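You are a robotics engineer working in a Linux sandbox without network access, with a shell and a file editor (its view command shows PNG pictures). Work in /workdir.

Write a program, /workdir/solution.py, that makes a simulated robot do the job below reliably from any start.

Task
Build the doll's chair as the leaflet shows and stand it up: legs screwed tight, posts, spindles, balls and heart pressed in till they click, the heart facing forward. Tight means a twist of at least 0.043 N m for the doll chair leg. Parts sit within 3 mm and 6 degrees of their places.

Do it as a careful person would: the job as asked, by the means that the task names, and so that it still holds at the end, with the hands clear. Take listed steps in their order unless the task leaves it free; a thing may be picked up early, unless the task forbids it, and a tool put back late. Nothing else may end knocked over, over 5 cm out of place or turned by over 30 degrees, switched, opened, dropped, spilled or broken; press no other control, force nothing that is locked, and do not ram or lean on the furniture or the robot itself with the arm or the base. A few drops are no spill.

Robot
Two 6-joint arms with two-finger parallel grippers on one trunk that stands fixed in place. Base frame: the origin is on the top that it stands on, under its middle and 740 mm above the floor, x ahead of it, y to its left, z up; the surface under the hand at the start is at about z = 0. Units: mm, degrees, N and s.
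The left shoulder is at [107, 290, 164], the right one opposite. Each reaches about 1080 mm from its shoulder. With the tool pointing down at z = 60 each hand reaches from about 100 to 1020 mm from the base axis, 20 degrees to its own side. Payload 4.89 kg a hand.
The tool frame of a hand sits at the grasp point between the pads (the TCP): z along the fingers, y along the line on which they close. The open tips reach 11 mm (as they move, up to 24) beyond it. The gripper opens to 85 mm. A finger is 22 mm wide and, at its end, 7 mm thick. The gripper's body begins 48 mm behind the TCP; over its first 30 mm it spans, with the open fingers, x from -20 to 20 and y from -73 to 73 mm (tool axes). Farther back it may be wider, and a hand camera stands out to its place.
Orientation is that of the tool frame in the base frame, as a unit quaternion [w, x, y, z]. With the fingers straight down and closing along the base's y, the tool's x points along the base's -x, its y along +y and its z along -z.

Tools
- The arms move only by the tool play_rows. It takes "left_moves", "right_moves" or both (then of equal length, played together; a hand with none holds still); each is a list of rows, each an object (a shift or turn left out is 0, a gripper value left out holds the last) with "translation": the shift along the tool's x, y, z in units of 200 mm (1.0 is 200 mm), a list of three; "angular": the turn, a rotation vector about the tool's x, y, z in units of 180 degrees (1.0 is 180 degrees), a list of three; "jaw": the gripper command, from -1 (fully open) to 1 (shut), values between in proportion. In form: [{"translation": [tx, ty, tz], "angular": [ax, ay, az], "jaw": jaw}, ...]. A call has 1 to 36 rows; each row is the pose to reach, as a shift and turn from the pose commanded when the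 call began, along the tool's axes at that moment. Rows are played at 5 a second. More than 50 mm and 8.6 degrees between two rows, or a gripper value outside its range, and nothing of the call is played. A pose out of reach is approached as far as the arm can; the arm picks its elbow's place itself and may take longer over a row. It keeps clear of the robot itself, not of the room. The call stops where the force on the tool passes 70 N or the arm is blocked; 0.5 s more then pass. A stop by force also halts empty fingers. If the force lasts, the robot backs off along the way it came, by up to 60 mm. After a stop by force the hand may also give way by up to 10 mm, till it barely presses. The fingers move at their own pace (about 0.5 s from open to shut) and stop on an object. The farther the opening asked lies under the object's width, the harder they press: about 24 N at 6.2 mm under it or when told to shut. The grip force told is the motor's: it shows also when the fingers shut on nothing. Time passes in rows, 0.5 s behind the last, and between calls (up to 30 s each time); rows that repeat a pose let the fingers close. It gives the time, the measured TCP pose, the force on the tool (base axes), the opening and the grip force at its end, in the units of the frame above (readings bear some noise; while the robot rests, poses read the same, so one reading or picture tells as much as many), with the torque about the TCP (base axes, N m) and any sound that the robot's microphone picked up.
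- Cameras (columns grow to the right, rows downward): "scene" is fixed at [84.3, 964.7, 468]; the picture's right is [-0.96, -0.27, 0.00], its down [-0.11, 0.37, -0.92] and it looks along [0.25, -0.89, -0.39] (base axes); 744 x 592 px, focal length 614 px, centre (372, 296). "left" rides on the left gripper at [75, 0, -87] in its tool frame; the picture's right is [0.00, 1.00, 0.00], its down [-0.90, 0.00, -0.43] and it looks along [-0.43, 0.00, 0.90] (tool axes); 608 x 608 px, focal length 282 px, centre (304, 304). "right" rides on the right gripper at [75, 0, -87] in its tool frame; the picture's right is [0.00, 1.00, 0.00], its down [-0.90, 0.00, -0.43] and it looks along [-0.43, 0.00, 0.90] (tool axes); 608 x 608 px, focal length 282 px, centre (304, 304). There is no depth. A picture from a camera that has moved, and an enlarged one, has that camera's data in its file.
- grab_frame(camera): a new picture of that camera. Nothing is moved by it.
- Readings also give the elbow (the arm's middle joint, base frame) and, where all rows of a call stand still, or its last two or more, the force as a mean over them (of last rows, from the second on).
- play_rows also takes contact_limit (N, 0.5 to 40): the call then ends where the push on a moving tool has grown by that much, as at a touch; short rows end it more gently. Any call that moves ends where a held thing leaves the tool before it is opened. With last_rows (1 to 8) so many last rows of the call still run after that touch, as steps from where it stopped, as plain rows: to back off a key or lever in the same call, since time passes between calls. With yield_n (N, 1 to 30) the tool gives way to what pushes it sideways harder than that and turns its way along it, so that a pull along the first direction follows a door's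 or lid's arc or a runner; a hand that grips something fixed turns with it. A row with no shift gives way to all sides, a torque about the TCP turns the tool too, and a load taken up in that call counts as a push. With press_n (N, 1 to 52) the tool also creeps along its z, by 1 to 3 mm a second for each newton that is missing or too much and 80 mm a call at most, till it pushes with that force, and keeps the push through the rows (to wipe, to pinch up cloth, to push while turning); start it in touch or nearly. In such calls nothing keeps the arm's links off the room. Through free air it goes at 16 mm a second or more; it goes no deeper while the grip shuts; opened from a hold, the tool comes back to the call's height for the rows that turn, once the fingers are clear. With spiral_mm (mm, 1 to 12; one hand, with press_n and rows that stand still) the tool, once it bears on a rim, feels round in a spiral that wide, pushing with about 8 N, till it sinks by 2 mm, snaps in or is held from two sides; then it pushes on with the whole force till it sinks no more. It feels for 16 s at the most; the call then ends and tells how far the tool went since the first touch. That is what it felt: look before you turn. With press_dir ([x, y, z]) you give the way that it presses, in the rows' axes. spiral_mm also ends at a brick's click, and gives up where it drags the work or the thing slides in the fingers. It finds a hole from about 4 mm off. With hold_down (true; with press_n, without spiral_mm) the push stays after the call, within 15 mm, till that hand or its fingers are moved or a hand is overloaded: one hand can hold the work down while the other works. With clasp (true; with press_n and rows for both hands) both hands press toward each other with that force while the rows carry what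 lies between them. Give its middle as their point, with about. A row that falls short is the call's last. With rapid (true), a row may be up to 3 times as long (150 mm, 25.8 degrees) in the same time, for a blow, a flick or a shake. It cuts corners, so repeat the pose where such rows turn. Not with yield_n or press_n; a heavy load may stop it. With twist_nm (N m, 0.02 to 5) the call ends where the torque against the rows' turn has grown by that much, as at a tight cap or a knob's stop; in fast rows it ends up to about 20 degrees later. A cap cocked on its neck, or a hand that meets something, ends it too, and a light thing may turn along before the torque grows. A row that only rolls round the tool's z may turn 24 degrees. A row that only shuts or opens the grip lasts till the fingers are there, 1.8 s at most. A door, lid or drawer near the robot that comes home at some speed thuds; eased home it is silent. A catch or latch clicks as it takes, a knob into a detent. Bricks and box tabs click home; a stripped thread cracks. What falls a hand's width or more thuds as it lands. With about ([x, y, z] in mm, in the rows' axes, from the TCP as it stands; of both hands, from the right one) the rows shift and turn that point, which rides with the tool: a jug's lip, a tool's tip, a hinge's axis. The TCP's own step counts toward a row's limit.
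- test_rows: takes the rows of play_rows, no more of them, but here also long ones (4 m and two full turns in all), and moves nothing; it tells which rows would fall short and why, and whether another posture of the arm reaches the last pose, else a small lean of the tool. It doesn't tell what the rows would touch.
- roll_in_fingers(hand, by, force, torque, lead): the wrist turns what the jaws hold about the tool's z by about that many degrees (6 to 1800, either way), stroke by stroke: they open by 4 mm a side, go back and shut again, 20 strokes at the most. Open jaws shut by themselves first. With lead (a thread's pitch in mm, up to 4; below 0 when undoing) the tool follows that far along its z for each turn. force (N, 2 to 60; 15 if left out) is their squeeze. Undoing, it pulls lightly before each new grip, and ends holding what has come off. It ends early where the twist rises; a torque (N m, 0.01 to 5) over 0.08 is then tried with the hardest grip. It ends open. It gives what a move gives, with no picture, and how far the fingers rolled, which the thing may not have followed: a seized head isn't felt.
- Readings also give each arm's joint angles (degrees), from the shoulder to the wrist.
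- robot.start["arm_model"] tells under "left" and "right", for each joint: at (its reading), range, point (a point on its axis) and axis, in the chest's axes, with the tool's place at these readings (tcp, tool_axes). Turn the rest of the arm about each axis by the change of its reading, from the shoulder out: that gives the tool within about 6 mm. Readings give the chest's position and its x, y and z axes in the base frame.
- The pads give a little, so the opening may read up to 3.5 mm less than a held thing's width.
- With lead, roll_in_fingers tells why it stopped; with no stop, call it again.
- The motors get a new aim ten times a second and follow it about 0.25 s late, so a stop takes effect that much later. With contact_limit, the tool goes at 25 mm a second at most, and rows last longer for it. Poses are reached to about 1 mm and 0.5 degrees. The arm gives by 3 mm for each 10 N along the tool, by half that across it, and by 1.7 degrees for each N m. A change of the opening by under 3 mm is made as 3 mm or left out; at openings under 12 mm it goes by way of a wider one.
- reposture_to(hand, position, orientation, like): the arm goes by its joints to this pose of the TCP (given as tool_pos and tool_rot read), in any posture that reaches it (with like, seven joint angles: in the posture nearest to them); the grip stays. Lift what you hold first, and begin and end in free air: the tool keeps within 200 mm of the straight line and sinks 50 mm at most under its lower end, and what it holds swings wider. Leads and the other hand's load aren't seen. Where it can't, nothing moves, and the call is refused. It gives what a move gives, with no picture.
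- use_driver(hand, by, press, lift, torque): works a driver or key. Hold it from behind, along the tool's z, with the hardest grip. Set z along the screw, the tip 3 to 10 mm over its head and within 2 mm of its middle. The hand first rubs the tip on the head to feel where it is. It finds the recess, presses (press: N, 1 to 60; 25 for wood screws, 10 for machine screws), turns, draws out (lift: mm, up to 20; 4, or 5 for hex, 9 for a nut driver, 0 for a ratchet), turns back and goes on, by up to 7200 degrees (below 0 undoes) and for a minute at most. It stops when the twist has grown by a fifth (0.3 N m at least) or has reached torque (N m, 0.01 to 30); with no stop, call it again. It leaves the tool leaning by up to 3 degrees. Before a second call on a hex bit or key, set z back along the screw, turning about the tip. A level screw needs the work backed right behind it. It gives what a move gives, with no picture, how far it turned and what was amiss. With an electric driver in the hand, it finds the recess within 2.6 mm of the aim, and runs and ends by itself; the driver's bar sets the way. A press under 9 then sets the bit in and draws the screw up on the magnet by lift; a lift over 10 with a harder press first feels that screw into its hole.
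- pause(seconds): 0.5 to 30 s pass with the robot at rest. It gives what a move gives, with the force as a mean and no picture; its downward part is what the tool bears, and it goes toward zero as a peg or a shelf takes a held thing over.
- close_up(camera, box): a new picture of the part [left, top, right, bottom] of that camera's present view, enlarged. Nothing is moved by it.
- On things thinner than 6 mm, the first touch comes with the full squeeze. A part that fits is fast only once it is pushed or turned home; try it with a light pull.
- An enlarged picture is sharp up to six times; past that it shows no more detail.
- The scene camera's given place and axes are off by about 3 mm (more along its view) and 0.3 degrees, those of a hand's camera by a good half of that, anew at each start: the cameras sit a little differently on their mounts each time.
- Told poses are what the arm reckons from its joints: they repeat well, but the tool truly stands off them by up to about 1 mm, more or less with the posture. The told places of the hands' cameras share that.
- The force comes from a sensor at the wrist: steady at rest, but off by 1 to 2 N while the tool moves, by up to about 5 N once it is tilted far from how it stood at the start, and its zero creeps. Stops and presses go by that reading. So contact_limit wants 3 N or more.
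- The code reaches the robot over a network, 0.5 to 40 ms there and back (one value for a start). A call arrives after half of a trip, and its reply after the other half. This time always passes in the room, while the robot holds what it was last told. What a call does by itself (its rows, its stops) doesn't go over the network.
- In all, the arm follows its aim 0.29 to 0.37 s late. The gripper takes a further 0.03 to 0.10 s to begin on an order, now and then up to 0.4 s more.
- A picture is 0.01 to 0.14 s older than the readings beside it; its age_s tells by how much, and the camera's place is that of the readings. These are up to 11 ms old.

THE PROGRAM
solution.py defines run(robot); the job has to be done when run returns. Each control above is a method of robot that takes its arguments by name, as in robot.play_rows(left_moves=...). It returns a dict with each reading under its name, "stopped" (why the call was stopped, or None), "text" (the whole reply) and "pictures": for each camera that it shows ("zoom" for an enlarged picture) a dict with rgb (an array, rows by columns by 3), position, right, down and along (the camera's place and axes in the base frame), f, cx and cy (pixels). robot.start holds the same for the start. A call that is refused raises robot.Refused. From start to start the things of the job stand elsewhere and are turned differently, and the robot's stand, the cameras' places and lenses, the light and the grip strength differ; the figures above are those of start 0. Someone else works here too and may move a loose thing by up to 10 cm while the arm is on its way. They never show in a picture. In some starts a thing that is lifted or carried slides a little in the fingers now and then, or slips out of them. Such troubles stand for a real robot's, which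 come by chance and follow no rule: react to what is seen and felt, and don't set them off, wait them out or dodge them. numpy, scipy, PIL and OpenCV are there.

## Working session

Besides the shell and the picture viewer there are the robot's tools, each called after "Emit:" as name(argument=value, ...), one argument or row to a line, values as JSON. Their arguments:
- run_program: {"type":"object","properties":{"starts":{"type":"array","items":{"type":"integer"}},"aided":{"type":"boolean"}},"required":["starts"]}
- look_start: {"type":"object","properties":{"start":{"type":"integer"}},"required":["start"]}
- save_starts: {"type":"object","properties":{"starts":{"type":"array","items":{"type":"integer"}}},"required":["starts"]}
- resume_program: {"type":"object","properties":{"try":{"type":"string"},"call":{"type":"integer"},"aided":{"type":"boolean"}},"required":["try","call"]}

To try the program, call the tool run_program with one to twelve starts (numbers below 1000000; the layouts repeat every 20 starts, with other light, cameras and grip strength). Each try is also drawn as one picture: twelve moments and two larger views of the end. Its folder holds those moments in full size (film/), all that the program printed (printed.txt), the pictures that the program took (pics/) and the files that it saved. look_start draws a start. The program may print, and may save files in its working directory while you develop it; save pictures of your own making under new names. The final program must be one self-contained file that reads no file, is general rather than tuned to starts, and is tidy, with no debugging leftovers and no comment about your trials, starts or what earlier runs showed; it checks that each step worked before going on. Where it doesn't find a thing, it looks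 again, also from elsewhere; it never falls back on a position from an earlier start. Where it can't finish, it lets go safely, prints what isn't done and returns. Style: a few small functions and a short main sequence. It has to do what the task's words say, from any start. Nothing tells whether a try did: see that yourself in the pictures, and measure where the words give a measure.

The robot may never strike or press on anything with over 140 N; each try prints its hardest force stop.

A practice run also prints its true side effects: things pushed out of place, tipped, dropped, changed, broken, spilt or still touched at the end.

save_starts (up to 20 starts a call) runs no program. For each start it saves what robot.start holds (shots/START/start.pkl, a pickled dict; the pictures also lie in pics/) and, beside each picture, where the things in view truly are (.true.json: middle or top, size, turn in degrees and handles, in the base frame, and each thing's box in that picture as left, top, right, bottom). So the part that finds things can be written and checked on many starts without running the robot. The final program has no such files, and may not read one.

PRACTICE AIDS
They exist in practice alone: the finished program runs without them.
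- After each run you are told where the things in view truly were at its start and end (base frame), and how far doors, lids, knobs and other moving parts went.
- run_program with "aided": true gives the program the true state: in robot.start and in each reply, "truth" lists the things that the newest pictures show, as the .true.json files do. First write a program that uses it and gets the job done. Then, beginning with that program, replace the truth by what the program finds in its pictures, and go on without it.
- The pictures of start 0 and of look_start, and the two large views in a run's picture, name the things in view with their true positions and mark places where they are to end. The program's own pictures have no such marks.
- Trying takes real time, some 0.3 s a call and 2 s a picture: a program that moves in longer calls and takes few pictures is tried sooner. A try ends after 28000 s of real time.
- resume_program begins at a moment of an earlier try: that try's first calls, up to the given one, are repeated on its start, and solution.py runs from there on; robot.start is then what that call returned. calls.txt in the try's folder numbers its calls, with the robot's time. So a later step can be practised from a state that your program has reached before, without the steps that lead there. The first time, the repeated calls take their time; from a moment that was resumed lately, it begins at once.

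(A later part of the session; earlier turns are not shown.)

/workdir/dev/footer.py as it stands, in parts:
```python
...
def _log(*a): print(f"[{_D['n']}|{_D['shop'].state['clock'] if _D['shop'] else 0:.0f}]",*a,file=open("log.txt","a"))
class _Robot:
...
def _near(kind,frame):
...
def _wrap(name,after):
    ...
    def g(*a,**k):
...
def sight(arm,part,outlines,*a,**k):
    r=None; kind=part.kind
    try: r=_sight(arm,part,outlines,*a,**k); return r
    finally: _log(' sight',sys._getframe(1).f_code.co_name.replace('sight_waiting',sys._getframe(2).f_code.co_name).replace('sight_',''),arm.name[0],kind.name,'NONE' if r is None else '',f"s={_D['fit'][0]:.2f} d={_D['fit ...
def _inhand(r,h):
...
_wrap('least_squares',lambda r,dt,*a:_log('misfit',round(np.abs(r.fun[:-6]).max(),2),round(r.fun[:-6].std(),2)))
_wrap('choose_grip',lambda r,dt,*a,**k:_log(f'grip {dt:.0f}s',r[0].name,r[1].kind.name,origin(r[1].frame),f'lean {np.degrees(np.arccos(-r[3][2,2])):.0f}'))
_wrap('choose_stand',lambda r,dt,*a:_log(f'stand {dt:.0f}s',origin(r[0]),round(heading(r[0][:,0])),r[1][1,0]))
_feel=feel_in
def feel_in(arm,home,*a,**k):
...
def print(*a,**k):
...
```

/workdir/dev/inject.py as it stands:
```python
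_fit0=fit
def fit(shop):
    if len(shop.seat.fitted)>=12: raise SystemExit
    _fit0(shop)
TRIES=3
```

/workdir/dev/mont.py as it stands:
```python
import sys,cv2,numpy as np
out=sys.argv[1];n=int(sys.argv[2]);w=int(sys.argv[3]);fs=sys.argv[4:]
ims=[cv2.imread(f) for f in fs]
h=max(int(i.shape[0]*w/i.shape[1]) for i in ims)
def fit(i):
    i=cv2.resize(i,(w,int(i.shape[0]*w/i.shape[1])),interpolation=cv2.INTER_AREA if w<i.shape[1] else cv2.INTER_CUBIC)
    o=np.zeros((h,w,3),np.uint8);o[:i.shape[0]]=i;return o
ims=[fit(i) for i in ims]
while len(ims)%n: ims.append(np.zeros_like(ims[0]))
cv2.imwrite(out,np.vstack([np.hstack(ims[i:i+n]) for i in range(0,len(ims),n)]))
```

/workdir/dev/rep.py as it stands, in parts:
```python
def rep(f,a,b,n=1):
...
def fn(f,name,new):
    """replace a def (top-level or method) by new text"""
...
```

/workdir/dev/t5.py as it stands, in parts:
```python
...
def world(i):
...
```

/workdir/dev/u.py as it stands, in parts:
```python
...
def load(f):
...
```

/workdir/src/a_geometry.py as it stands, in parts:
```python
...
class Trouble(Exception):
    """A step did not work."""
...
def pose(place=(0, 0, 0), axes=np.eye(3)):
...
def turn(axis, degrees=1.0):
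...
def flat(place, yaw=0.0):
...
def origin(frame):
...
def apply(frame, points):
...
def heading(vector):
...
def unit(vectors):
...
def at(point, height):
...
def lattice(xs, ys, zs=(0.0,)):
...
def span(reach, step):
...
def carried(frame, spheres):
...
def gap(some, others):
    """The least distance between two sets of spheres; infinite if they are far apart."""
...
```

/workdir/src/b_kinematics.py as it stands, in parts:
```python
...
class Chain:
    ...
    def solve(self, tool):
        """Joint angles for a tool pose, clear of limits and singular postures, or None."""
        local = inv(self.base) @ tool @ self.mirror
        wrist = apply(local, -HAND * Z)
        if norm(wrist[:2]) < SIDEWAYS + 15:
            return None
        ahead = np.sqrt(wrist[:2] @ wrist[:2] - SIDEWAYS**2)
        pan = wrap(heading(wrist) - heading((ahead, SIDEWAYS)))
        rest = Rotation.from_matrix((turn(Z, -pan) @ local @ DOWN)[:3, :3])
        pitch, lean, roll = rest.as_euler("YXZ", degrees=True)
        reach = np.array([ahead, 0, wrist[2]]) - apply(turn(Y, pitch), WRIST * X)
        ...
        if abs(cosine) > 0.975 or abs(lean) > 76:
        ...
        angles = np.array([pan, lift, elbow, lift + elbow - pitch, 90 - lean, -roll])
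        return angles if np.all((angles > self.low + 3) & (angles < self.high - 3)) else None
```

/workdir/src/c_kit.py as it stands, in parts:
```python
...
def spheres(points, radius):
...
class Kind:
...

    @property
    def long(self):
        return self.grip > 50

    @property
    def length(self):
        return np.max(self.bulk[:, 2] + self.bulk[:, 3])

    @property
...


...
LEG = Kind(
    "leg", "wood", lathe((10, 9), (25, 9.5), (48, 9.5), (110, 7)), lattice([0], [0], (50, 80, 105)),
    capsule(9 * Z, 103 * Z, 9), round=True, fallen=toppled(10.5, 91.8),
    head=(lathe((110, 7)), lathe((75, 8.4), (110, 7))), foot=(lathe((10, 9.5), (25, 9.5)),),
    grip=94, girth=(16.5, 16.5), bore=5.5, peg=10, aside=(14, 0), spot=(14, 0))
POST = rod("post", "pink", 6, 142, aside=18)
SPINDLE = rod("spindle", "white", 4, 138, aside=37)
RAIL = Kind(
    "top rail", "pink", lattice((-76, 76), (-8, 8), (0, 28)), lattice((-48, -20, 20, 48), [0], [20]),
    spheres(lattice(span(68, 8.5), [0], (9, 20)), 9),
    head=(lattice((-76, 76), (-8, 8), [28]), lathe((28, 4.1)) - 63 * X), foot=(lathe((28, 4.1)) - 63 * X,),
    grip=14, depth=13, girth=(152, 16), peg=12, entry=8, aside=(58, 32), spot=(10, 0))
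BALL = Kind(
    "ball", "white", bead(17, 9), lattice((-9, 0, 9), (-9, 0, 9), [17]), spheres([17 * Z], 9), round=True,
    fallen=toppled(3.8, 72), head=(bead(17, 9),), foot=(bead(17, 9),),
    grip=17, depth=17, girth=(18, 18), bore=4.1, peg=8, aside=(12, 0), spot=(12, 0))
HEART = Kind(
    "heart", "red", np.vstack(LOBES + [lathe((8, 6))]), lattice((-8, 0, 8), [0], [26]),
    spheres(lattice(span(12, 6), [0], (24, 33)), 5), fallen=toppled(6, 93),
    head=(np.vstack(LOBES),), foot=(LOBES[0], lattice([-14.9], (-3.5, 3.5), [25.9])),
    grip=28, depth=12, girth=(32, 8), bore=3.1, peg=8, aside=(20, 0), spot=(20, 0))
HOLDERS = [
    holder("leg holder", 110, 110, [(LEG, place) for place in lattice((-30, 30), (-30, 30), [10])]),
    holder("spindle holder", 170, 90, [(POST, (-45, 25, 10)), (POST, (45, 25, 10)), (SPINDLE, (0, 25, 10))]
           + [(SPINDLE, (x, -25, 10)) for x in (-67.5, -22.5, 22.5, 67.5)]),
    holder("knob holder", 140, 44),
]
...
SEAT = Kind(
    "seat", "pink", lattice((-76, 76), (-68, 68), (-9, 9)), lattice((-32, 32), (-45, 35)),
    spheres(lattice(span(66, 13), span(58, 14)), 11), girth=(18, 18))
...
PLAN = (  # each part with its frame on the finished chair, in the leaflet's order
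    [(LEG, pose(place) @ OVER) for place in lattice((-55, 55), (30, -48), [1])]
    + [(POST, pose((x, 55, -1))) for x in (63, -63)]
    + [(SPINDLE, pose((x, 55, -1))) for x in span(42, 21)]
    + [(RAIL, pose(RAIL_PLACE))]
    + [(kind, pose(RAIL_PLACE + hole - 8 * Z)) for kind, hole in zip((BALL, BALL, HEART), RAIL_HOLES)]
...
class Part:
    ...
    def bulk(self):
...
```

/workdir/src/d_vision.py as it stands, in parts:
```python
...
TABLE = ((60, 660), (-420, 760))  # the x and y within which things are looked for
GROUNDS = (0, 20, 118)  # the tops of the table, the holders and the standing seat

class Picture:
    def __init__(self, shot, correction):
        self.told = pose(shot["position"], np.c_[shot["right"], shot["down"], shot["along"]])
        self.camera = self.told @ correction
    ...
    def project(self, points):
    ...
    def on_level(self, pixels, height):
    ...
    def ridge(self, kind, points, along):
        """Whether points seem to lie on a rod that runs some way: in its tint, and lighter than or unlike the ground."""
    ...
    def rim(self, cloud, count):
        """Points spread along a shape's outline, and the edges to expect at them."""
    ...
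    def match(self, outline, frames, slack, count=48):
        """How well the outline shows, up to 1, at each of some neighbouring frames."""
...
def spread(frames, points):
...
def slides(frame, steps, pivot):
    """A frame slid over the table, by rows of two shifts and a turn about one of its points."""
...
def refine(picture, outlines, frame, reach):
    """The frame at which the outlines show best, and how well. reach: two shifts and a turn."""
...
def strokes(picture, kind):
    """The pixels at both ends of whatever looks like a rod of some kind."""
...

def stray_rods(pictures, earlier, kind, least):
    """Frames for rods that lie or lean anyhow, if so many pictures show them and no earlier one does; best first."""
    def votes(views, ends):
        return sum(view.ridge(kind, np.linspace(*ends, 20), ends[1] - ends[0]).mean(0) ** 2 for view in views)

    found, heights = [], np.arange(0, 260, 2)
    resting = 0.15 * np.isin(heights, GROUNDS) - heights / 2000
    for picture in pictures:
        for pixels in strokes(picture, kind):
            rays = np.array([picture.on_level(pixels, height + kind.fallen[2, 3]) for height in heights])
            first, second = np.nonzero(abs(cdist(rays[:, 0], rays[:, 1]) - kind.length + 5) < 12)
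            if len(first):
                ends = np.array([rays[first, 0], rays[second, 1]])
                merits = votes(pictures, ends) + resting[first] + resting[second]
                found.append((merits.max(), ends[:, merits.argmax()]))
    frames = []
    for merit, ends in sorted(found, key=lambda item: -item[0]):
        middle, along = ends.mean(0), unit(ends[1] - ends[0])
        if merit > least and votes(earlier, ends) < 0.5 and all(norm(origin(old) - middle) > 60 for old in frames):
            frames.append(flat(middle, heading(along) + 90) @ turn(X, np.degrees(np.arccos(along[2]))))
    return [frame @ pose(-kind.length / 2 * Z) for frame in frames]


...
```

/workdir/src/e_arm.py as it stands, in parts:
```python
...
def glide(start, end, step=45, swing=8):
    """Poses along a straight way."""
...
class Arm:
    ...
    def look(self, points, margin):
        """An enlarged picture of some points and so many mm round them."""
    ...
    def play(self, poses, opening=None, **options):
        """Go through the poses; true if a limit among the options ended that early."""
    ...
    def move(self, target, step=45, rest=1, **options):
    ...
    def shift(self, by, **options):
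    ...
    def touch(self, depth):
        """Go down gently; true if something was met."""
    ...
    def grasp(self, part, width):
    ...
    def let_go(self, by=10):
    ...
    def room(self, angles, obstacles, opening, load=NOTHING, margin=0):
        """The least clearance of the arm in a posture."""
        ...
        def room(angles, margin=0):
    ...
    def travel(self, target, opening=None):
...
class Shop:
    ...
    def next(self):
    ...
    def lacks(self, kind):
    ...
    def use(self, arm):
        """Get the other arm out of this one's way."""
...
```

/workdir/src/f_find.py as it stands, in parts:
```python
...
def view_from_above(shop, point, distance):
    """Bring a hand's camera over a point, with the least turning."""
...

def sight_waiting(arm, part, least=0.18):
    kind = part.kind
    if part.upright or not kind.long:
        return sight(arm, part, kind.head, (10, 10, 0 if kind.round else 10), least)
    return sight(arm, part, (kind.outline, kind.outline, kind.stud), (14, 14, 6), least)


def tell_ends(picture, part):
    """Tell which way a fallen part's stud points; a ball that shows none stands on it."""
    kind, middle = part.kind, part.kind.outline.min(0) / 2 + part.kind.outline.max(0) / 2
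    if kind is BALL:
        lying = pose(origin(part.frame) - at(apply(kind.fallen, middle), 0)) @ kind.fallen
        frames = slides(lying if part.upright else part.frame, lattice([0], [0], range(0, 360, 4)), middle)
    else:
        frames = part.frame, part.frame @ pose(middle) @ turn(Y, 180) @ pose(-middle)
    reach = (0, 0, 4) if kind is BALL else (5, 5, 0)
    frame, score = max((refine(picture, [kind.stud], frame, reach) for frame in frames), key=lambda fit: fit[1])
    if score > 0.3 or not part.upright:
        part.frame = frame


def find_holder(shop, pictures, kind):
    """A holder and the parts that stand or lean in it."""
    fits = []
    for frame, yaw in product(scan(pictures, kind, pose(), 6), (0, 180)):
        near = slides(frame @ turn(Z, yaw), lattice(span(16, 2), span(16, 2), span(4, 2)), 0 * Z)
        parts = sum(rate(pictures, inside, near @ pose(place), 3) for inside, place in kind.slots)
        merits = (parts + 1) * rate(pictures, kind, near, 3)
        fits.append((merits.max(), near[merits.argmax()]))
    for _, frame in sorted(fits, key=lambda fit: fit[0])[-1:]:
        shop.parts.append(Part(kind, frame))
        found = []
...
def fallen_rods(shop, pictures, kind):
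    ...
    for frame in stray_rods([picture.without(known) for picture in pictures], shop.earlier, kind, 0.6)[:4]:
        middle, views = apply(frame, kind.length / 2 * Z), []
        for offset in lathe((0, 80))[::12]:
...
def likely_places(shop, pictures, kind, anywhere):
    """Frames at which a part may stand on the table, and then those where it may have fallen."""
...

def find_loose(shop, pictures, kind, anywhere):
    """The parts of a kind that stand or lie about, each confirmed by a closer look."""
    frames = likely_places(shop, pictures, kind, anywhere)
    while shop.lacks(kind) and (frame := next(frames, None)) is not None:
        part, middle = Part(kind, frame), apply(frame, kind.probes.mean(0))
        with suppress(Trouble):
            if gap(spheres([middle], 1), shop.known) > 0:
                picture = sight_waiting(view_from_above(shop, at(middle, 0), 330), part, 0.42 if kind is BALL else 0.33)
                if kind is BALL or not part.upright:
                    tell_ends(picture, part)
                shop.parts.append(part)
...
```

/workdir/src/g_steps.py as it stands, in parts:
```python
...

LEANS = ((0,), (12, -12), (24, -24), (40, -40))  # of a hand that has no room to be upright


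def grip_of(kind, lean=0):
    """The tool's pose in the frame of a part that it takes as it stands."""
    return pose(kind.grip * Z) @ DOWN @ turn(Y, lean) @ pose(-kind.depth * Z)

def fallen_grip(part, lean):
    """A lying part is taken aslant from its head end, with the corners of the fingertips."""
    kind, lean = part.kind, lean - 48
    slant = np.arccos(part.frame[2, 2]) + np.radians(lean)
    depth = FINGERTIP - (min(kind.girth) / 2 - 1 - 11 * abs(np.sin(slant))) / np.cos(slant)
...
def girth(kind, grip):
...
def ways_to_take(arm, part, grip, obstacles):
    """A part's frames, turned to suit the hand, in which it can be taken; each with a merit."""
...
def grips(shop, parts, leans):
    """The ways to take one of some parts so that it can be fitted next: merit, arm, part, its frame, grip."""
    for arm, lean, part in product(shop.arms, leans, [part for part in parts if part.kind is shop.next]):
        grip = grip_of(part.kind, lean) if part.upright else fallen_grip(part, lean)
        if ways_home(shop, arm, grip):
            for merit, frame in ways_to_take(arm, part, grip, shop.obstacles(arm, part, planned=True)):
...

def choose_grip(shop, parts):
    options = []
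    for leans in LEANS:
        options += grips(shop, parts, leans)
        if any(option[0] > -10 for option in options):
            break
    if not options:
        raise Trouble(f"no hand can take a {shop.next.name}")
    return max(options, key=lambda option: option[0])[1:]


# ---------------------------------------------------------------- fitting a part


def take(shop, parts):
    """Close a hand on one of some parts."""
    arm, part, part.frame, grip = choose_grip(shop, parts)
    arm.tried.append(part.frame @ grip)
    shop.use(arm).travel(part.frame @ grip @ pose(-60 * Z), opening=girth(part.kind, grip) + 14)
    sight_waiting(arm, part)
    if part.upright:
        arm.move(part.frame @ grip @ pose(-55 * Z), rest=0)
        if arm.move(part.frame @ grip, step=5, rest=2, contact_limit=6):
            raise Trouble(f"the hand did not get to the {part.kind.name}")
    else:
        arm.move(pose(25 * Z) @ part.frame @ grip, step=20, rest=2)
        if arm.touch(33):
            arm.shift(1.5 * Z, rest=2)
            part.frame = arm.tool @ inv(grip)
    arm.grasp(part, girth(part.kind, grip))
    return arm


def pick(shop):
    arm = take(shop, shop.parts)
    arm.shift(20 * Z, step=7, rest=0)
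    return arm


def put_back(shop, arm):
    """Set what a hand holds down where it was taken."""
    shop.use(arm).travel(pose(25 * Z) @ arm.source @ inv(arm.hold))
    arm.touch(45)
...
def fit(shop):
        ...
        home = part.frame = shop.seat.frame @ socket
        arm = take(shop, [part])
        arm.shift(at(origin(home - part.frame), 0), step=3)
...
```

```bash
cd /workdir/dev; ./lg 030_start52 0 300 190 | grep -vE "load|line_up|chair|snap|in after"; python3 mont.py m.jpg 4 400 $(for n in $(grep -E "find_loose . spindle" ../runs/030_start52/log.txt | sed -E 's/\[([0-9]+).*/\1/'); do printf "../runs/030_start52/o%04d.jpg " $n; done)
```

```text
[2|774] DONE 7 real 6s
[2|774] grip 0s right spindle [378.1 -128.6 10.] lean 0
[3|774] ['travel', 'take'] ['heard: thud, thud']
[4|780] take r spindle NONE s=0.08 d=[-12. 8.1] r=[0.] at [371. -116. 10.] err=[19. -28.] dyaw=0.0 tilt=0
[4|780] !! Trouble: the spindle is not where it was.
[37|853] find_loose l spindle s=0.52 d=[-8.4 0. -0.6] r=[0. 1.6] at [214.8 -143. 5.5] err=[4.4 -1. 0.5] dyaw=0.0 tilt=91
[39|867] find_loose l top rail s=0.71 d=[-1.7 -0.4] r=[-0.5] at [486.3 144.2] err=[0.3 -0.8] dyaw=0.3 tilt=0
[41|873] find_loose l ball s=0.62 d=[1.5 0.3] r=[0.] at [219.5 260.3] err=[0.5 -0.7] dyaw=0.0 tilt=0
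[43|877] find_loose l ball s=0.66 d=[2.5 -1.5] r=[0.] at [376.5 302.5] err=[0.5 -0.5] dyaw=0.0 tilt=0
[45|881] find_loose l heart s=0.65 d=[1.4 -0.] r=[4.5] at [267.3 206.4] err=[0.3 -0.6] dyaw=0.2 tilt=0
[45|881] survey 135s 249 seat [216 68]; leg [330 389]; spin [360 -54]; spin [352 -87]; spin [327 -49]; spin [302 -12]; knob [454 371]; spin [214 -143]; top [486 144]; ball [220 260]; ball [3
[45|881] grip 0s left spindle [302. -11.7 10.] lean 0
[47|884] take l spindle s=0.35 d=[2.6 0.7] r=[-0.] at [304. -13.5 10.] err=[0. -0.5] dyaw=0.0 tilt=0
[68|916] DONE 8 real 188s
[68|916] grip 0s right spindle [351.7 -86.7 10.] lean 0
[71|925] take r spindle s=0.40 d=[1. -0.2] r=[-0.] at [352.4 -87.5 10.] err=[0.4 0.5] dyaw=0.0 tilt=0
[93|959] DONE 9 real 230s
[93|959] grip 0s right spindle [326.9 -49.2 10.] lean 0
[95|963] take r spindle s=0.38 d=[0.5 -0.6] r=[-0.] at [327.5 -49.6 10.] err=[-0.5 1.4] dyaw=0.0 tilt=0
[116|994] DONE 10 real 270s
[116|994] !! Trouble: no hand can take a spindle.
[149|1066] find_loose l spindle s=0.57 d=[-0.4 -0.1 4.6] r=[-0. 0.4] at [208.6 -143.2 5.4] err=[-0.7 -1.2 1.5] dyaw=0.0 tilt=91
[151|1081] find_loose l top rail s=0.73 d=[-1.4 -0.2] r=[-0.4] at [486.1 144.6] err=[0.1 -0.4] dyaw=0.4 tilt=0
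[153|1088] find_loose l ball s=0.63 d=[1.4 0.5] r=[0.] at [219.4 260.5] err=[0.4 -0.5] dyaw=0.0 tilt=0
[155|1091] find_loose l ball s=0.67 d=[2.5 -1.7] r=[0.] at [376.5 302.3] err=[0.5 -0.7] dyaw=0.0 tilt=0
[157|1095] find_loose l heart s=0.68 d=[1.3 -0.1] r=[4.5] at [267.2 206.3] err=[0.2 -0.7] dyaw=0.2 tilt=0
[157|1095] survey 138s 263 seat [217 68]; leg [330 391]; spin [360 -54]; knob [454 371]; spin [213 -143]; top [486 145]; ball [219 261]; ball [376 302]; hear [267 206]
[157|1095] !! Trouble: no hand can take a spindle.
[191|1168] find_loose l spindle s=0.42 d=[-11.5 -15. -7.8] r=[-0. 0.8 -1.6] at [204.4 -111.5 125.7] err=[-0.5 -7.1 59.5] dyaw=0.0 tilt=91
[193|1183] find_loose l top rail s=0.72 d=[-1.6 -0.3] r=[-0.5] at [486.2 144.4] err=[0.2 -0.6] dyaw=0.4 tilt=0
[195|1190] find_loose l ball s=0.62 d=[1.4 0.5] r=[0.] at [219.4 260.5] err=[0.4 -0.5] dyaw=0.0 tilt=0
[197|1193] find_loose l ball s=0.69 d=[2.8 -1.6] r=[0.] at [376.8 302.4] err=[0.8 -0.6] dyaw=0.0 tilt=0
[199|1197] find_loose l heart s=0.66 d=[1.4 -0.1] r=[4.2] at [267.3 206.4] err=[0.3 -0.6] dyaw=-0.1 tilt=0
[199|1197] survey 133s 249 seat [217 68]; leg [330 391]; spin [360 -56]; knob [454 371]; spin [216 -52]; top [486 144]; ball [219 260]; ball [377 302]; hear [267 206]
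[199|1197] grip 0s left spindle [215.5 -51.8 -0.3] lean 0
[201|1202] take l spindle NONE s=0.12 d=[6.6 -7.7 4.3] r=[-0.] at [208.4 -60.1 -0.3] err=[-6.7 -18.5 56.] dyaw=0.0 tilt=91
[201|1202] !! Trouble: the spindle is not where it was.
[201|1202] !! Stopped: 3 tries in a row failed. Not done: spindle, top rail, ball, ball, heart.
```

View /workdir/dev/m.jpg

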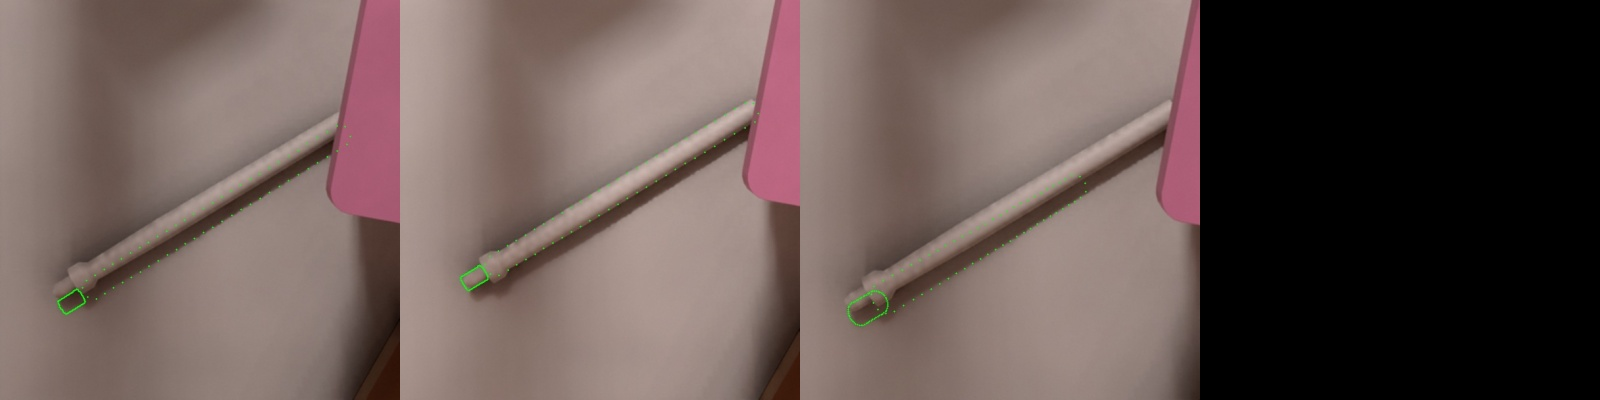

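```bash
cd /workdir/dev; ./mv 030_start52 181 191 | cut -c1-90; cat > t16.py <<'E'
from sv import *
run='030_start52'
ns=[int(re.match(r'\[(\d+)',l)[1])+1 for l in open(f'/workdir/runs/{run}/moves.txt') if 'view_from_above' in l]
arms=pickle.load(open(f'/workdir/runs/028_start52/state0404.pkl','rb'))['arms']
ims=[]
for a in (28,140,182):
    ps=[P(f'/workdir/runs/{run}/z{n:04d}') for n in ns if n>a][:3]
    for p in ps: p.camera=p.told@arms[p.d['hand']=='right'][1]
    k=SPINDLE; print([origin(p.camera).round().tolist() for p in ps])
    for f in stray_rods(ps,[],k,1.0):
        pts=apply(f,lattice([0],[0],np.linspace(0,k.length,20)))
        print(apply(f,k.length/2*Z),round(np.degrees(np.arccos(f[2,2]))),np.array([p.ridge(k,pts,f[:3,2]).mean() for p in ps]))
    if a>100:
      for p in ps:
        im=p.rgb[:,:,::-1].copy()
        for l in strokes(p,k): cv2.line(im,l[0].tolist(),l[1].tolist(),(0,255,0),1)
        ims.append(cv2.resize(im,(280,280),interpolation=cv2.INTER_AREA))
cv2.imwrite('m.jpg',np.hstack(ims))
E
python3 t16.py
```

```text
[181|1123.5] l sound_out<look_round p=[468.0,170.9,428.0] q6=15.2 F=[0.5,0.0,0.3] T=[0.02,
[184|1157.1] l travel<view_from_above p=[348.6,-77.7,331.2] q6=16.4 F=[0.1,0.6,0.1] T=[-0.
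[186|1160.0] l travel<view_from_above p=[227.8,-7.9,331.0] q6=21.6 F=[0.5,-0.3,0.7] T=[0.0
[188|1162.8] l travel<view_from_above p=[228.4,-146.4,330.6] q6=30.3 F=[0.0,-0.2,0.1] T=[0
[190|1168.1] l travel<view_from_above p=[247.4,-78.0,329.7] q6=24.8 F=[0.0,0.0,0.6] T=[0.0
[[268.0, -66.0, 416.0], [147.0, 4.0, 416.0], [147.0, -134.0, 415.0]]
[207.81 -79.88   5.5 ] 90 [0.8 0.8 0.9]
[304.71 -12.19  69.5 ] 3 [0.9  0.95 0.8 ]
[200.16 -61.99  64.5 ] 147 [0.1 1.  1. ]
[175.67  19.69  64.5 ] 22 [0.   0.   0.95]
[[267.0, -60.0, 417.0], [147.0, 9.0, 416.0], [148.0, -129.0, 416.0]]
[209.24 -78.75   6.5 ] 89 [0.7  0.85 0.9 ]
[204.71 -63.16  64.5 ] 15 [0.05 1.   0.9 ]
[173.39  19.95  64.5 ] 21 [0.  0.  0.9]
[[285.0, -41.0, 417.0], [164.0, 29.0, 416.0], [165.0, -110.0, 416.0]]
[204.03 -62.24  64.5 ] 155 [0.1  0.85 1.  ]
```

View /workdir/dev/m.jpg

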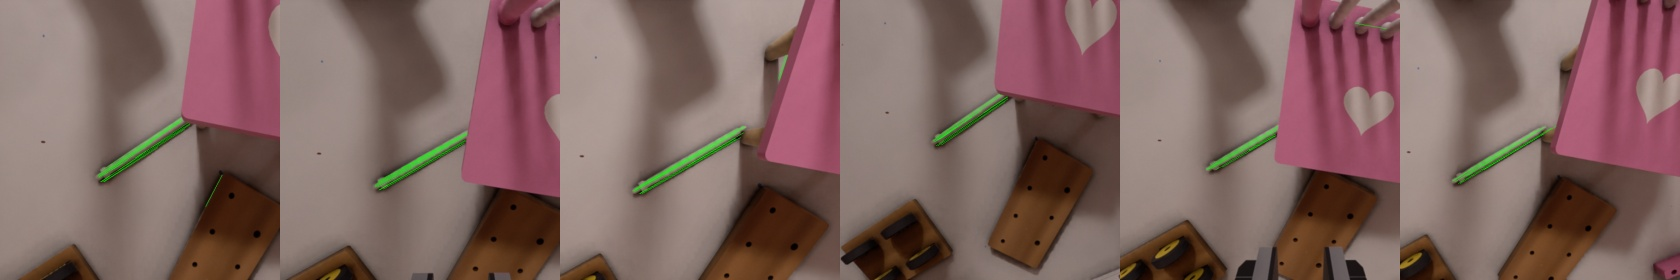

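```bash
cd /workdir/dev; cat > e.py <<'E'
from rep import *
fn('d','stray_rods','''
def stray_rods(pictures, earlier, kind, least):
    """Frames for rods that lie or lean anyhow, if so many pictures show them and no earlier one does; best first."""
    def votes(views, ends):
        return sum(view.ridge(kind, np.linspace(*ends, 20), ends[1] - ends[0]).mean(0) ** 2 for view in views)

    grounds, rises, _ = lattice(GROUNDS, span(kind.length, 2)).T
    heights = np.c_[grounds + rises.clip(0), grounds - rises.clip(None, 0)] + kind.fallen[2, 3]
    found, frames = [], []
    for picture in pictures:
        for pixels in strokes(picture, kind):
            ends = picture.on_level(pixels, heights[..., None]).swapaxes(0, 1)
            share = norm(ends[1] - ends[0], axis=1) / kind.length
            merits = (votes(pictures, ends) + 0.3 * (rises == 0)) * np.sqrt(share) * (share < 1.06)
            found.append((merits.max(), ends[:, merits.argmax()]))
    for merit, ends in sorted(found, key=lambda item: -item[0]):
        middle, along = ends.mean(0), unit(ends[1] - ends[0])
        if merit > least and votes(earlier, ends) < 0.5 and all(norm(origin(old) - middle) > 60 for old in frames):
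            frames.append(flat(middle, heading(along) + 90) @ turn(X, np.degrees(np.arccos(along[2]))))
    return [frame @ pose(-kind.length / 2 * Z) for frame in frames]
''')
fn('f','sight_waiting','''
def sight_waiting(arm, part, least=0.18):
    """Sight a part that is to be taken; the edges of a lying rod are too much like those of its shadow."""
    kind = part.kind
    if part.upright or not kind.long:
        return sight(arm, part, kind.head, (10, 10, 0 if kind.round else 10), least)
    picture = arm.look(apply(part.frame, kind.outline), 45)
    steps, axis = lattice(span(16, 0.5), [0], span(8, 0.5)), kind.bulk[:, :3]
    shares = picture.ridge(kind, spread(slides(part.frame, steps, kind.middle), axis), part.frame[:3, 2]).mean(1)
    if shares.max() < least:
        raise Trouble(f"the {kind.name} is not where it was")
    part.frame = slides(part.frame, steps[shares > 0.9 * shares.max()].mean(0, keepdims=True), kind.middle)[0]
    return picture
''')
fn('f','tell_ends','''
def tell_ends(picture, part):
    """Tell which way a fallen part's stud points; a ball that shows none stands on it."""
    kind = part.kind
    if kind is BALL:
        lying = pose(origin(part.frame) - at(apply(kind.fallen, kind.middle), 0)) @ kind.fallen
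        frames = slides(lying if part.upright else part.frame, lattice([0], [0], range(0, 360, 4)), kind.middle)
        fits = [refine(picture, [kind.stud], frame, (0, 0, 4)) for frame in frames]
    else:
        flips = [part.frame, part.frame @ pose(kind.middle) @ turn(Y, 180) @ pose(-kind.middle)]
        frames = [flip @ pose(shift * Z) for flip, shift in product(flips, span(40 * kind.long, 8))]
        fits = [refine(picture, [kind.stud, kind.foot[0]], frame, (2, 4, 0)) for frame in frames]
    frame, score = max(fits, key=lambda fit: fit[1])
    if score > 0.3:
        part.frame = frame


def confirm(shop, part):
    """Take a closer look at a loose part."""
    arm = view_from_above(shop, at(apply(part.frame, part.kind.middle), 0), 330)
    picture = sight_waiting(arm, part, 0.42 if part.kind is BALL else 0.33)
    if part.kind is BALL or part.frame[2, 2] < 0.99:
        tell_ends(picture, part)
''')
fn('f','find_loose','''
def find_loose(shop, pictures, kind, anywhere):
    """The parts of a kind that stand or lie about."""
    parts = (Part(kind, frame) for frame in likely_places(shop, pictures, kind, anywhere))
    while shop.lacks(kind) and (part := next(parts, None)):
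        with suppress(Trouble):
            if gap(spheres(apply(part.frame, [kind.middle]), 1), shop.known) > 0:
                confirm(shop, part)
                shop.parts.append(part)
''')
rep('f',"apply(frame, kind.length / 2 * Z), []","apply(frame, kind.middle), []")
rep('c','''    @property
    def stud(self):''','''    @property
    def middle(self):
        return (self.outline.min(0) + self.outline.max(0)) / 2

    @property
    def stud(self):''')
rep('b',"self.low + 3) & (angles < self.high - 3)","self.low + 5) & (angles < self.high - 5)")
fn('g','choose_grip','''
def choose_grip(shop, parts):
    options = []
    for leans in LEANS:
        options += grips(shop, parts, leans)
        if any(option[0] > -10 for option in options):
            break
    if not options:
        raise Trouble(f"no hand can take a {shop.next.name}")
    return max(options, key=lambda option: option[0])[1:]


def makeshift_grips(shop, part):
    """The ways to get hold of a part at all, wherever it offers itself."""
    kind, tilt = part.kind, np.degrees(np.arccos(part.frame[2, 2]))
    heights = np.linspace(18, kind.length - 15, 6) if kind.long else np.array([kind.grip])
    heights = heights[heights * part.frame[2, 2] > np.max(heights * part.frame[2, 2]) - 25]
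    for arm, height, slant, side in product(shop.arms, heights, span(60, 20), (0, 180)):
        grip = pose((height - kind.grip) * Z) @ fallen_grip(part, slant - tilt) @ turn(Z, side)
        for merit, frame in ways_to_take(arm, part, grip, shop.obstacles(arm, part, planned=True)):
            yield merit - abs(slant) / 10 - abs(height - kind.middle[2]) / 30, arm, part, frame, grip


def choose_drag(shop):
    """A makeshift grip on a part, and a short way for the hand to a place where it can be taken properly."""
    options = [option for part in shop.parts if part.kind is shop.next for option in makeshift_grips(shop, part)]
    steps = np.array(sorted(lattice(span(200, 40), span(200, 40), span(180, 30)), key=norm))
    for _, arm, part, frame, grip in sorted(options, key=lambda option: -option[0])[:12]:
        things, obstacles = shop.things(part), shop.obstacles(arm, part, planned=True)
        load, trial = carried(inv(grip), part.bulk) - [0, 0, 0, 6], copy(shop)
        trial.parts = [other for other in shop.parts if other is not part]
        for goal in slides(frame, steps, part.kind.middle):
            lying = Part(part.kind, flat(at(origin(goal), 0), heading(goal[:, 0])) @ part.kind.fallen)
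            way = glide(LIFTED @ frame @ grip, LIFTED @ goal @ grip, 15)
            if (on_table(origin(goal)) and gap(carried(lying.frame, part.bulk), things) > 30
                    and all(arm.room(arm.chain.solve(tool), obstacles, 20, load) > 0 for tool in way)
                    and all(any(grips(trial, [Part(part.kind, pose(off) @ lying.frame)], LEANS[0])) for off in STRAYING)):
                return (arm, part, frame, grip), way
    raise Trouble(f"no hand can get at a {shop.next.name}")
''')
rep('g','''def fallen_grip(part, lean):
    """A lying part is taken aslant from its head end, with the corners of the fingertips."""
    kind, lean = part.kind, lean - 48
    slant = np''','''def fallen_grip(part, lean):
    """A lying part is taken with the corners of the fingertips."""
    kind, slant = part.kind, np''')
rep('g',"else fallen_grip(part, lean)\n","else fallen_grip(part, lean + ASLANT)\n")
rep('g','''no room to be upright
''','''no room to be upright
ASLANT = -48  # the hand's lean against a part that it picks up from lying, so that it can then hold it upright
LIFTED = pose(25 * Z)
STRAYING = lattice((-15, 15), (-15, 15))  # how a part may roll once it is laid down
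''')
rep('d','''

class Picture:''','''

def on_table(point):
    return all(low + 60 < value < high - 60 for value, (low, high) in zip(point, TABLE))


class Picture:''')
fn('g','take','''
def take(shop, arm, part, frame, grip):
    """Close a hand on a part."""
    part.frame = frame
    arm.tried.append(frame @ grip)
    shop.use(arm).travel(frame @ grip @ pose(-60 * Z), opening=girth(part.kind, grip) + 14)
    sight_waiting(arm, part)
    if part.upright:
        arm.move(part.frame @ grip @ pose(-55 * Z), rest=0)
        if arm.move(part.frame @ grip, step=5, rest=2, contact_limit=6):
            raise Trouble(f"the hand did not get to the {part.kind.name}")
    else:
        arm.move(pose(14 * Z) @ part.frame @ grip, step=10, rest=2, contact_limit=6)
        if arm.touch(22):
            arm.shift(1.5 * Z, rest=2)
            part.frame = arm.tool @ inv(grip)
    arm.grasp(part, girth(part.kind, grip))
    return arm


def draw_out(shop):
    """Bring a part that lies awkwardly into the open."""
    choice, way = choose_drag(shop)
    arm = take(shop, *choice)
    part = arm.load
    arm.move(LIFTED @ arm.here, step=7, rest=0)
    arm.play(way)
    arm.touch(carried(part.frame, part.bulk)[:, 2].min() + 5)
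    arm.let_go()
    confirm(shop, part)
''')
fn('g','pick','''
def pick(shop):
    if not any(grips(shop, shop.parts, sum(LEANS, ()))):
        draw_out(shop)
    arm = take(shop, *choose_grip(shop, shop.parts))
    arm.move(LIFTED @ arm.here, step=7, rest=0)
    return arm
''')
rep('g',"arm = take(shop, [part])","arm = take(shop, *choose_grip(shop, [part]))")
rep('g',"travel(pose(25 * Z) @ arm.source","travel(LIFTED @ arm.source")
rep('/workdir/dev/footer.py',"_feel=feel_in","""_wrap('choose_drag',lambda r,dt,*a:_log(f'drag {dt:.0f}s',r[0][0].name,origin(r[0][2]),r[0][2][:3,2],'grip',origin(r[0][3]),r[0][3][:3,2],'to',origin(r[1][-1]@inv(r[0][3])),(r[1][-1]@inv(r[0][3]))[:3,2]))
_wrap('confirm',lambda r,dt,shop,p:p.frame[2,2]<.99 and _log(' lying',p.kind.name,origin(p.frame),np.round(p.frame[:3,2],2).tolist(),_near(p.kind,p.frame)))
_feel=feel_in""")
E
python3 e.py; python3 t16.py; cat > t17.py <<'E'
from sv import *
def state(f,i=0):
    d=pickle.load(open('/workdir/runs/'+f,'rb')); shop=world(i); shop.parts=[]
    K={k.name:k for k in [SEAT,LEG,POST,SPINDLE,RAIL,BALL,HEART,*HOLDERS]}
    for n,f in d['parts']:
        if n=='seat': shop.seat.frame=f; shop.parts.append(shop.seat)
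        else: shop.parts.append(Part(K[n],f))
    shop.seat.fitted=PLAN[:d['n']]; shop.clutter=d['clutter']
    for a,(aim,c) in zip(shop.arms,d['arms']): a.correction=c
    return shop
if __name__=='__main__':
    shop=state('030_start52/state0116.pkl'); t=time.time(); (arm,part,f,g),way=choose_drag(shop)
    print(time.time()-t,arm.name,origin(f),f[:3,2],origin(g),g[:3,2],way[-1]@inv(g))
E
python3 t17.py
```

```text
[[268.0, -66.0, 416.0], [147.0, 4.0, 416.0], [147.0, -134.0, 415.0]]
[209.04 -80.99   5.5 ] 90 [0.7  0.8  0.85]
[303.57 -11.73  63.5 ] 3 [0.95 0.95 0.9 ]
[274.58 -35.5  178.5 ] 139 [0.2  0.05 1.  ]
[170.66  11.01  89.5 ] 151 [0.   0.   0.95]
[223.43 -97.35  94.5 ] 170 [0.95 0.   0.  ]
[[267.0, -60.0, 417.0], [147.0, 9.0, 416.0], [148.0, -129.0, 416.0]]
[207.92 -82.66   5.5 ] 90 [0.8  0.85 0.9 ]
[203.09 -65.84  74.5 ] 12 [0. 1. 1.]
[170.67  19.3   70.5 ] 153 [0. 0. 1.]
[[285.0, -41.0, 417.0], [164.0, 29.0, 416.0], [165.0, -110.0, 416.0]]
[209.14 -82.67   5.5 ] 90 [0.8  0.75 0.85]
[200.87 -70.88  93.5 ] 21 [0.   0.95 0.9 ]
0.34292030334472656 right [ 213.87 -143.04    5.5 ] [-0.01  1.    0.  ] [-20.   0.  60.] [ 1.  0. -0.] [[  -0.     -0.87    0.5   150.19]
 [   0.      0.5     0.87 -162.18]
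 [  -1.      0.      0.     30.5 ]
 [   0.      0.      0.      1.  ]]
```

```bash
cd /workdir/dev; ./mk runs/030_start52/state0116.pkl; sed -n '525,529p' ../runs/030_start52/calls.txt | cut -c1-100;  python3 - <<'E'
import pickle
d=pickle.load(open('/workdir/runs/030_start52/state0116.pkl','rb')); print([e[0] for e in d['earlier']][:2])
E
sed -i 's/>=12/>=11/' inject.py
```

```text
1635 solution.py
525 991.3 s play_rows
526 992.3 s play_rows
527 993.6 s play_rows
528 997.7 s play_rows
529 997.7 s close_up
['/workdir/runs/028_start52/z0283', '/workdir/runs/028_start52/z0284']
```

Emit:
resume_program(
  try="030_start52",
  call=527,
  aided=true,
)

```text
start 52: the program ran to its end; ended at 1195 s after 88 calls; force stops 0; side effects: none; picture: runs/031_start52/film.png
truly, at the start (base frame, mm): doll chair seat middle [380.0, 186.0, 9.0], turned 89.0 degrees; chair top rail middle [486.0, 145.0, 14.0], turned 86.0 degrees; doll chair leg middle [300.0, 422.0, 65.0], turned -91.0 degrees; doll chair leg middle [299.0, 362.0, 65.0], turned -91.0 degrees; doll chair leg middle [360.0, 421.0, 65.0], turned -91.0 degrees; doll chair leg middle [359.0, 361.0, 65.0], turned -91.0 degrees; chair back post middle [358.0, -5.0, 81.0], turned 123.0 degrees; chair back post middle [407.0, -80.0, 81.0], turned 123.0 degrees; chair spindle middle [382.0, -42.0, 79.0], turned 123.0 degrees; chair spindle middle [304.0, -13.0, 79.0], turned 123.0 degrees; chair spindle middle [328.0, -51.0, 79.0], turned 123.0 degrees; chair spindle middle [352.0, -88.0, 79.0], turned 123.0 degrees; chair spindle middle [377.0, -126.0, 79.0], turned 123.0 degrees; chair ball finial middle [219.0, 261.0, 13.0], turned 128.0 degrees; chair ball finial middle [376.0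, 303.0, 13.0], turned 147.0 degrees; wooden heart middle [267.0, 207.0, 19.0], turned 23.0 degrees
truly, at the end (base frame, mm): doll chair seat middle [218.0, 67.0, 109.0], turned 51.0 degrees; chair top rail middle [486.0, 145.0, 14.0], turned 86.0 degrees; doll chair leg middle [229.0, 128.0, 55.0], turned -86.0 degrees; doll chair leg middle [160.0, 43.0, 55.0], turned -86.0 degrees; doll chair leg middle [220.0, -6.0, 55.0], turned -101.0 degrees; chair back post middle [215.0, 150.0, 179.0], turned 51.0 degrees; chair back post middle [135.0, 53.0, 179.0], turned -130.0 degrees; chair spindle middle [149.0, 69.0, 177.0], turned 156.0 degrees; chair spindle middle [162.0, 85.0, 177.0], turned 50.0 degrees; chair spindle middle [188.0, 118.0, 177.0], turned 156.0 degrees; chair spindle middle [175.0, 102.0, 177.0], turned -144.0 degrees; chair spindle middle [108.0, 113.0, 5.0], turned -120.0 degrees; chair ball finial middle [219.0, 261.0, 13.0], turned 128.0 degrees; chair ball finial middle [376.0, 303.0, 13.0], turned 147.0 degrees; wooden heart middle [267.0, 207.0, 19.0], turned 23.0 degrees
Trouble: the spindle is not where it was.
Trouble: no hand can get at a spindle.
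Trouble: no hand can get at a spindle.
Stopped: 3 tries in a row failed. Not done: spindle, top rail, ball, ball, heart.
```

```bash
cd /workdir/dev; ./lg 031_start52 0 300 170 | grep -vE "find_loose . [tbh]|confirm . [tbh]"
```

```text
[2|993] DONE 10 real 108s
[2|993] drag 0s right [213.9 -143. 5.5] [-0. 1.] grip [-20. 0. 60.] [1. 0.] to [150.2 -162.2 30.5] [0.5 0.9]
[4|998] !! Trouble: the spindle is not where it was.
[37|1062] lying spindle [163.7 78.2 5.5] [-0.86, 0.52, 0.0] err=[-3.4 0.8 0.5] dyaw=0.0 tilt=91
[45|1090] survey 91s 250 seat [217 67]; leg [330 389]; spin [359 -55]; knob [454 371]; spin [164 78]; top [486 145]; ball [219 260]; ball [376 302]; hear [267 206]
[45|1090] !! Trouble: no hand can get at a spindle.
[79|1160] lying spindle [148.2 87.6 5.5] [-0.86, 0.52, -0.0] err=[-18.9 10.2 0.5] dyaw=0.0 tilt=91
[87|1186] survey 90s 265 seat [217 67]; leg [330 389]; spin [360 -55]; knob [454 371]; spin [148 88]; top [486 144]; ball [219 260]; ball [376 302]; hear [268 207]
[87|1186] !! Trouble: no hand can get at a spindle.
[87|1186] !! Stopped: 3 tries in a row failed. Not done: spindle, top rail, ball, ball, heart.
```

```bash
cd /workdir/dev; cat > t18.py <<'E'
from t17 import *
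shop=state('030_start52/state0116.pkl')
part=[p for p in shop.parts if p.kind is SPINDLE][0]; part.frame=flat((167,77,0),149+90)@SPINDLE.fallen
kind=SPINDLE
for arm in shop.arms:
  ob=shop.obstacles(arm,part,planned=True)
  for h in (80,102,123):
    for side in (0,180):
        row=[]
        for slant in span(60,20):
            g=pose((h-kind.grip)*Z)@fallen_grip(part,slant-90.7)@turn(Z,side)
            row.append(f"{arm.room(arm.chain.solve(part.frame@g),ob,22):.0f}/{arm.room(arm.chain.solve(part.frame@g@pose(-60*Z)),ob,22):.0f}")
        print(arm.name,h,side,*row)
print([(round(o[0]),o[1].name,origin(o[4])) for o in makeshift_grips(shop,part)])
E
python3 t18.py; python3 mont.py m.jpg 4 400 ../runs/031_start52/z003[1357].png
```

```text
left 80 0 -65/-65 -66/-65 -66/-66 -inf/-66 -inf/-inf -inf/-inf -inf/-inf
left 80 180 -65/-65 -66/-65 -66/-66 -inf/-66 -inf/-inf -inf/-inf -inf/-inf
left 102 0 -66/-65 -66/-66 -66/-66 -inf/-inf -inf/-inf -inf/-inf -inf/-inf
left 102 180 -66/-65 -66/-66 -66/-66 -inf/-inf -inf/-inf -inf/-inf -inf/-inf
left 123 0 -66/-65 -66/-66 -67/-66 -inf/-inf -inf/-inf -inf/-inf -inf/-inf
left 123 180 -66/-65 -66/-66 -67/-66 -inf/-inf -inf/-inf -inf/-inf -inf/-inf
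right 80 0 -65/-65 -66/-65 -66/-66 -66/-inf -67/-inf -107/-inf -113/-inf
right 80 180 -65/-65 -66/-65 -66/-66 -66/-inf -67/-inf -107/-inf -113/-inf
right 102 0 -66/-65 -66/-66 -66/-66 -67/-inf -67/-inf -115/-inf -110/-inf
right 102 180 -66/-65 -66/-66 -66/-66 -67/-inf -67/-inf -115/-inf -110/-inf
right 123 0 -66/-65 -66/-66 -67/-66 -67/-inf -inf/-inf -inf/-inf -107/-inf
right 123 180 -66/-65 -66/-66 -67/-66 -67/-inf -inf/-inf -inf/-inf -107/-inf
[(-2, 'left', array([-20.  ,   0.  ,  80.76])), (-3, 'left', array([-20.  ,   0.  , 101.76])), (-4, 'left', array([-20.  ,   0.  , 122.76]))]
```

View /workdir/dev/m.jpg

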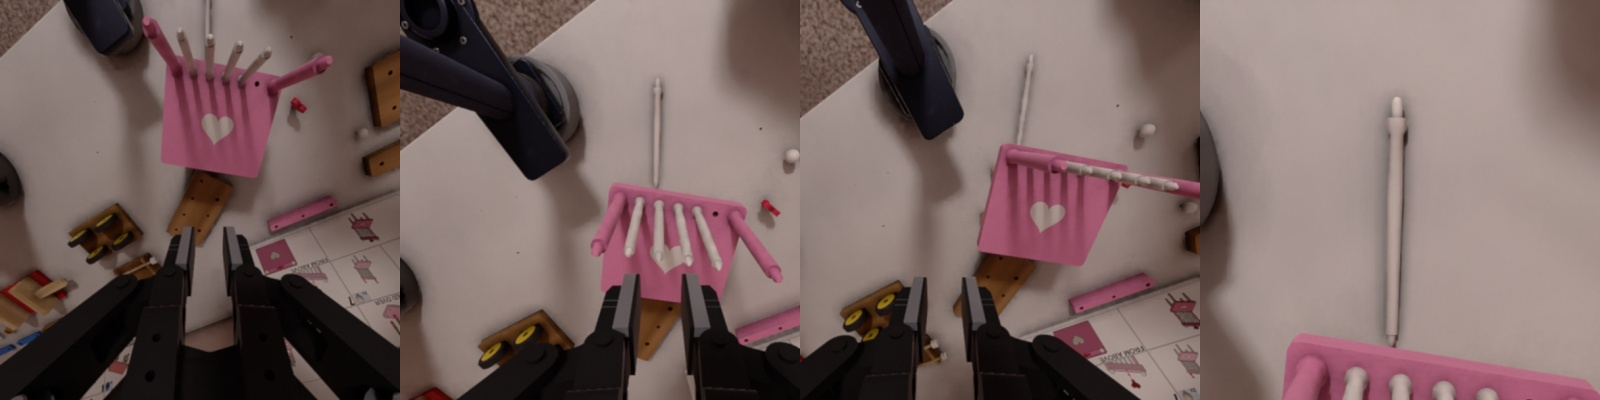

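```bash
cd /workdir/dev; cat > t19.py <<'E'
from t17 import *
arms=pickle.load(open(f'/workdir/runs/028_start52/state0404.pkl','rb'))['arms']; ims=[]
class A:
    def look(s,*a): return p
for n,c,y in (('031_start52/z0037',(108,113),-31),('031_start52/z0079',(108,113),-31),('030_start52/z0037',(210,-73),90),('030_start52/z0149',(210,-73),90)):
    p=P('/workdir/runs/'+n); p.camera=p.told@arms[p.d['hand']=='right'][1]; k=SPINDLE
    part=Part(k,flat((*c,0),y+90)@k.fallen@pose(-69*Z)); sight_waiting(A(),part); f0=part.frame
    for flip in (f0,f0@pose(k.middle)@turn(Y,180)@pose(-k.middle)):
        print(n,[round(float(max(refine(p,o,flip@pose(s*Z),(2,4,0))[1] for s in span(40,8))),2) for o in ([k.stud],[k.foot[0]],[k.stud,k.foot[0]])])
    tell_ends(p,part); print('  ->',origin(part.frame),part.frame[:3,2]@f0[:3,2])
    im=p.rgb[:,:,::-1].copy(); col=[]
    for z in (10,130):
        c=p.project(apply(f0,z*Z)); sub=cv2.resize(cv2.getRectSubPix(im,(80,80),tuple(c)),(320,320),interpolation=cv2.INTER_CUBIC)
        for o in (k.stud,k.foot[0]):
            for q in p.project(p.rim(apply(part.frame,o),20)[0]): cv2.circle(sub,tuple(np.rint((q-c)*4+160).astype(int).tolist()),1,(0,255,0),-1)
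        col.append(sub)
    ims.append(np.vstack(col))
cv2.imwrite('m.jpg',np.hstack(ims))
E
python3 t19.py
```

```text
031_start52/z0037 [0.48, 0.26, 0.29]
031_start52/z0037 [0.54, 0.27, 0.22]
  -> [ 48.45 147.85   6.34] 1.0000000000000002
031_start52/z0079 [0.44, 0.25, 0.28]
031_start52/z0079 [0.49, 0.39, 0.2]
  -> [ 48.39 147.75   6.34] 1.0000000000000002
030_start52/z0037 [0.43, 0.4, 0.37]
030_start52/z0037 [0.34, 0.05, 0.08]
  -> [ 208.75 -142.42    6.34] 0.9999999999999998
030_start52/z0149 [0.45, 0.39, 0.4]
030_start52/z0149 [0.36, 0.05, 0.08]
  -> [ 208.62 -142.5     6.34] 0.9999999999999998
```

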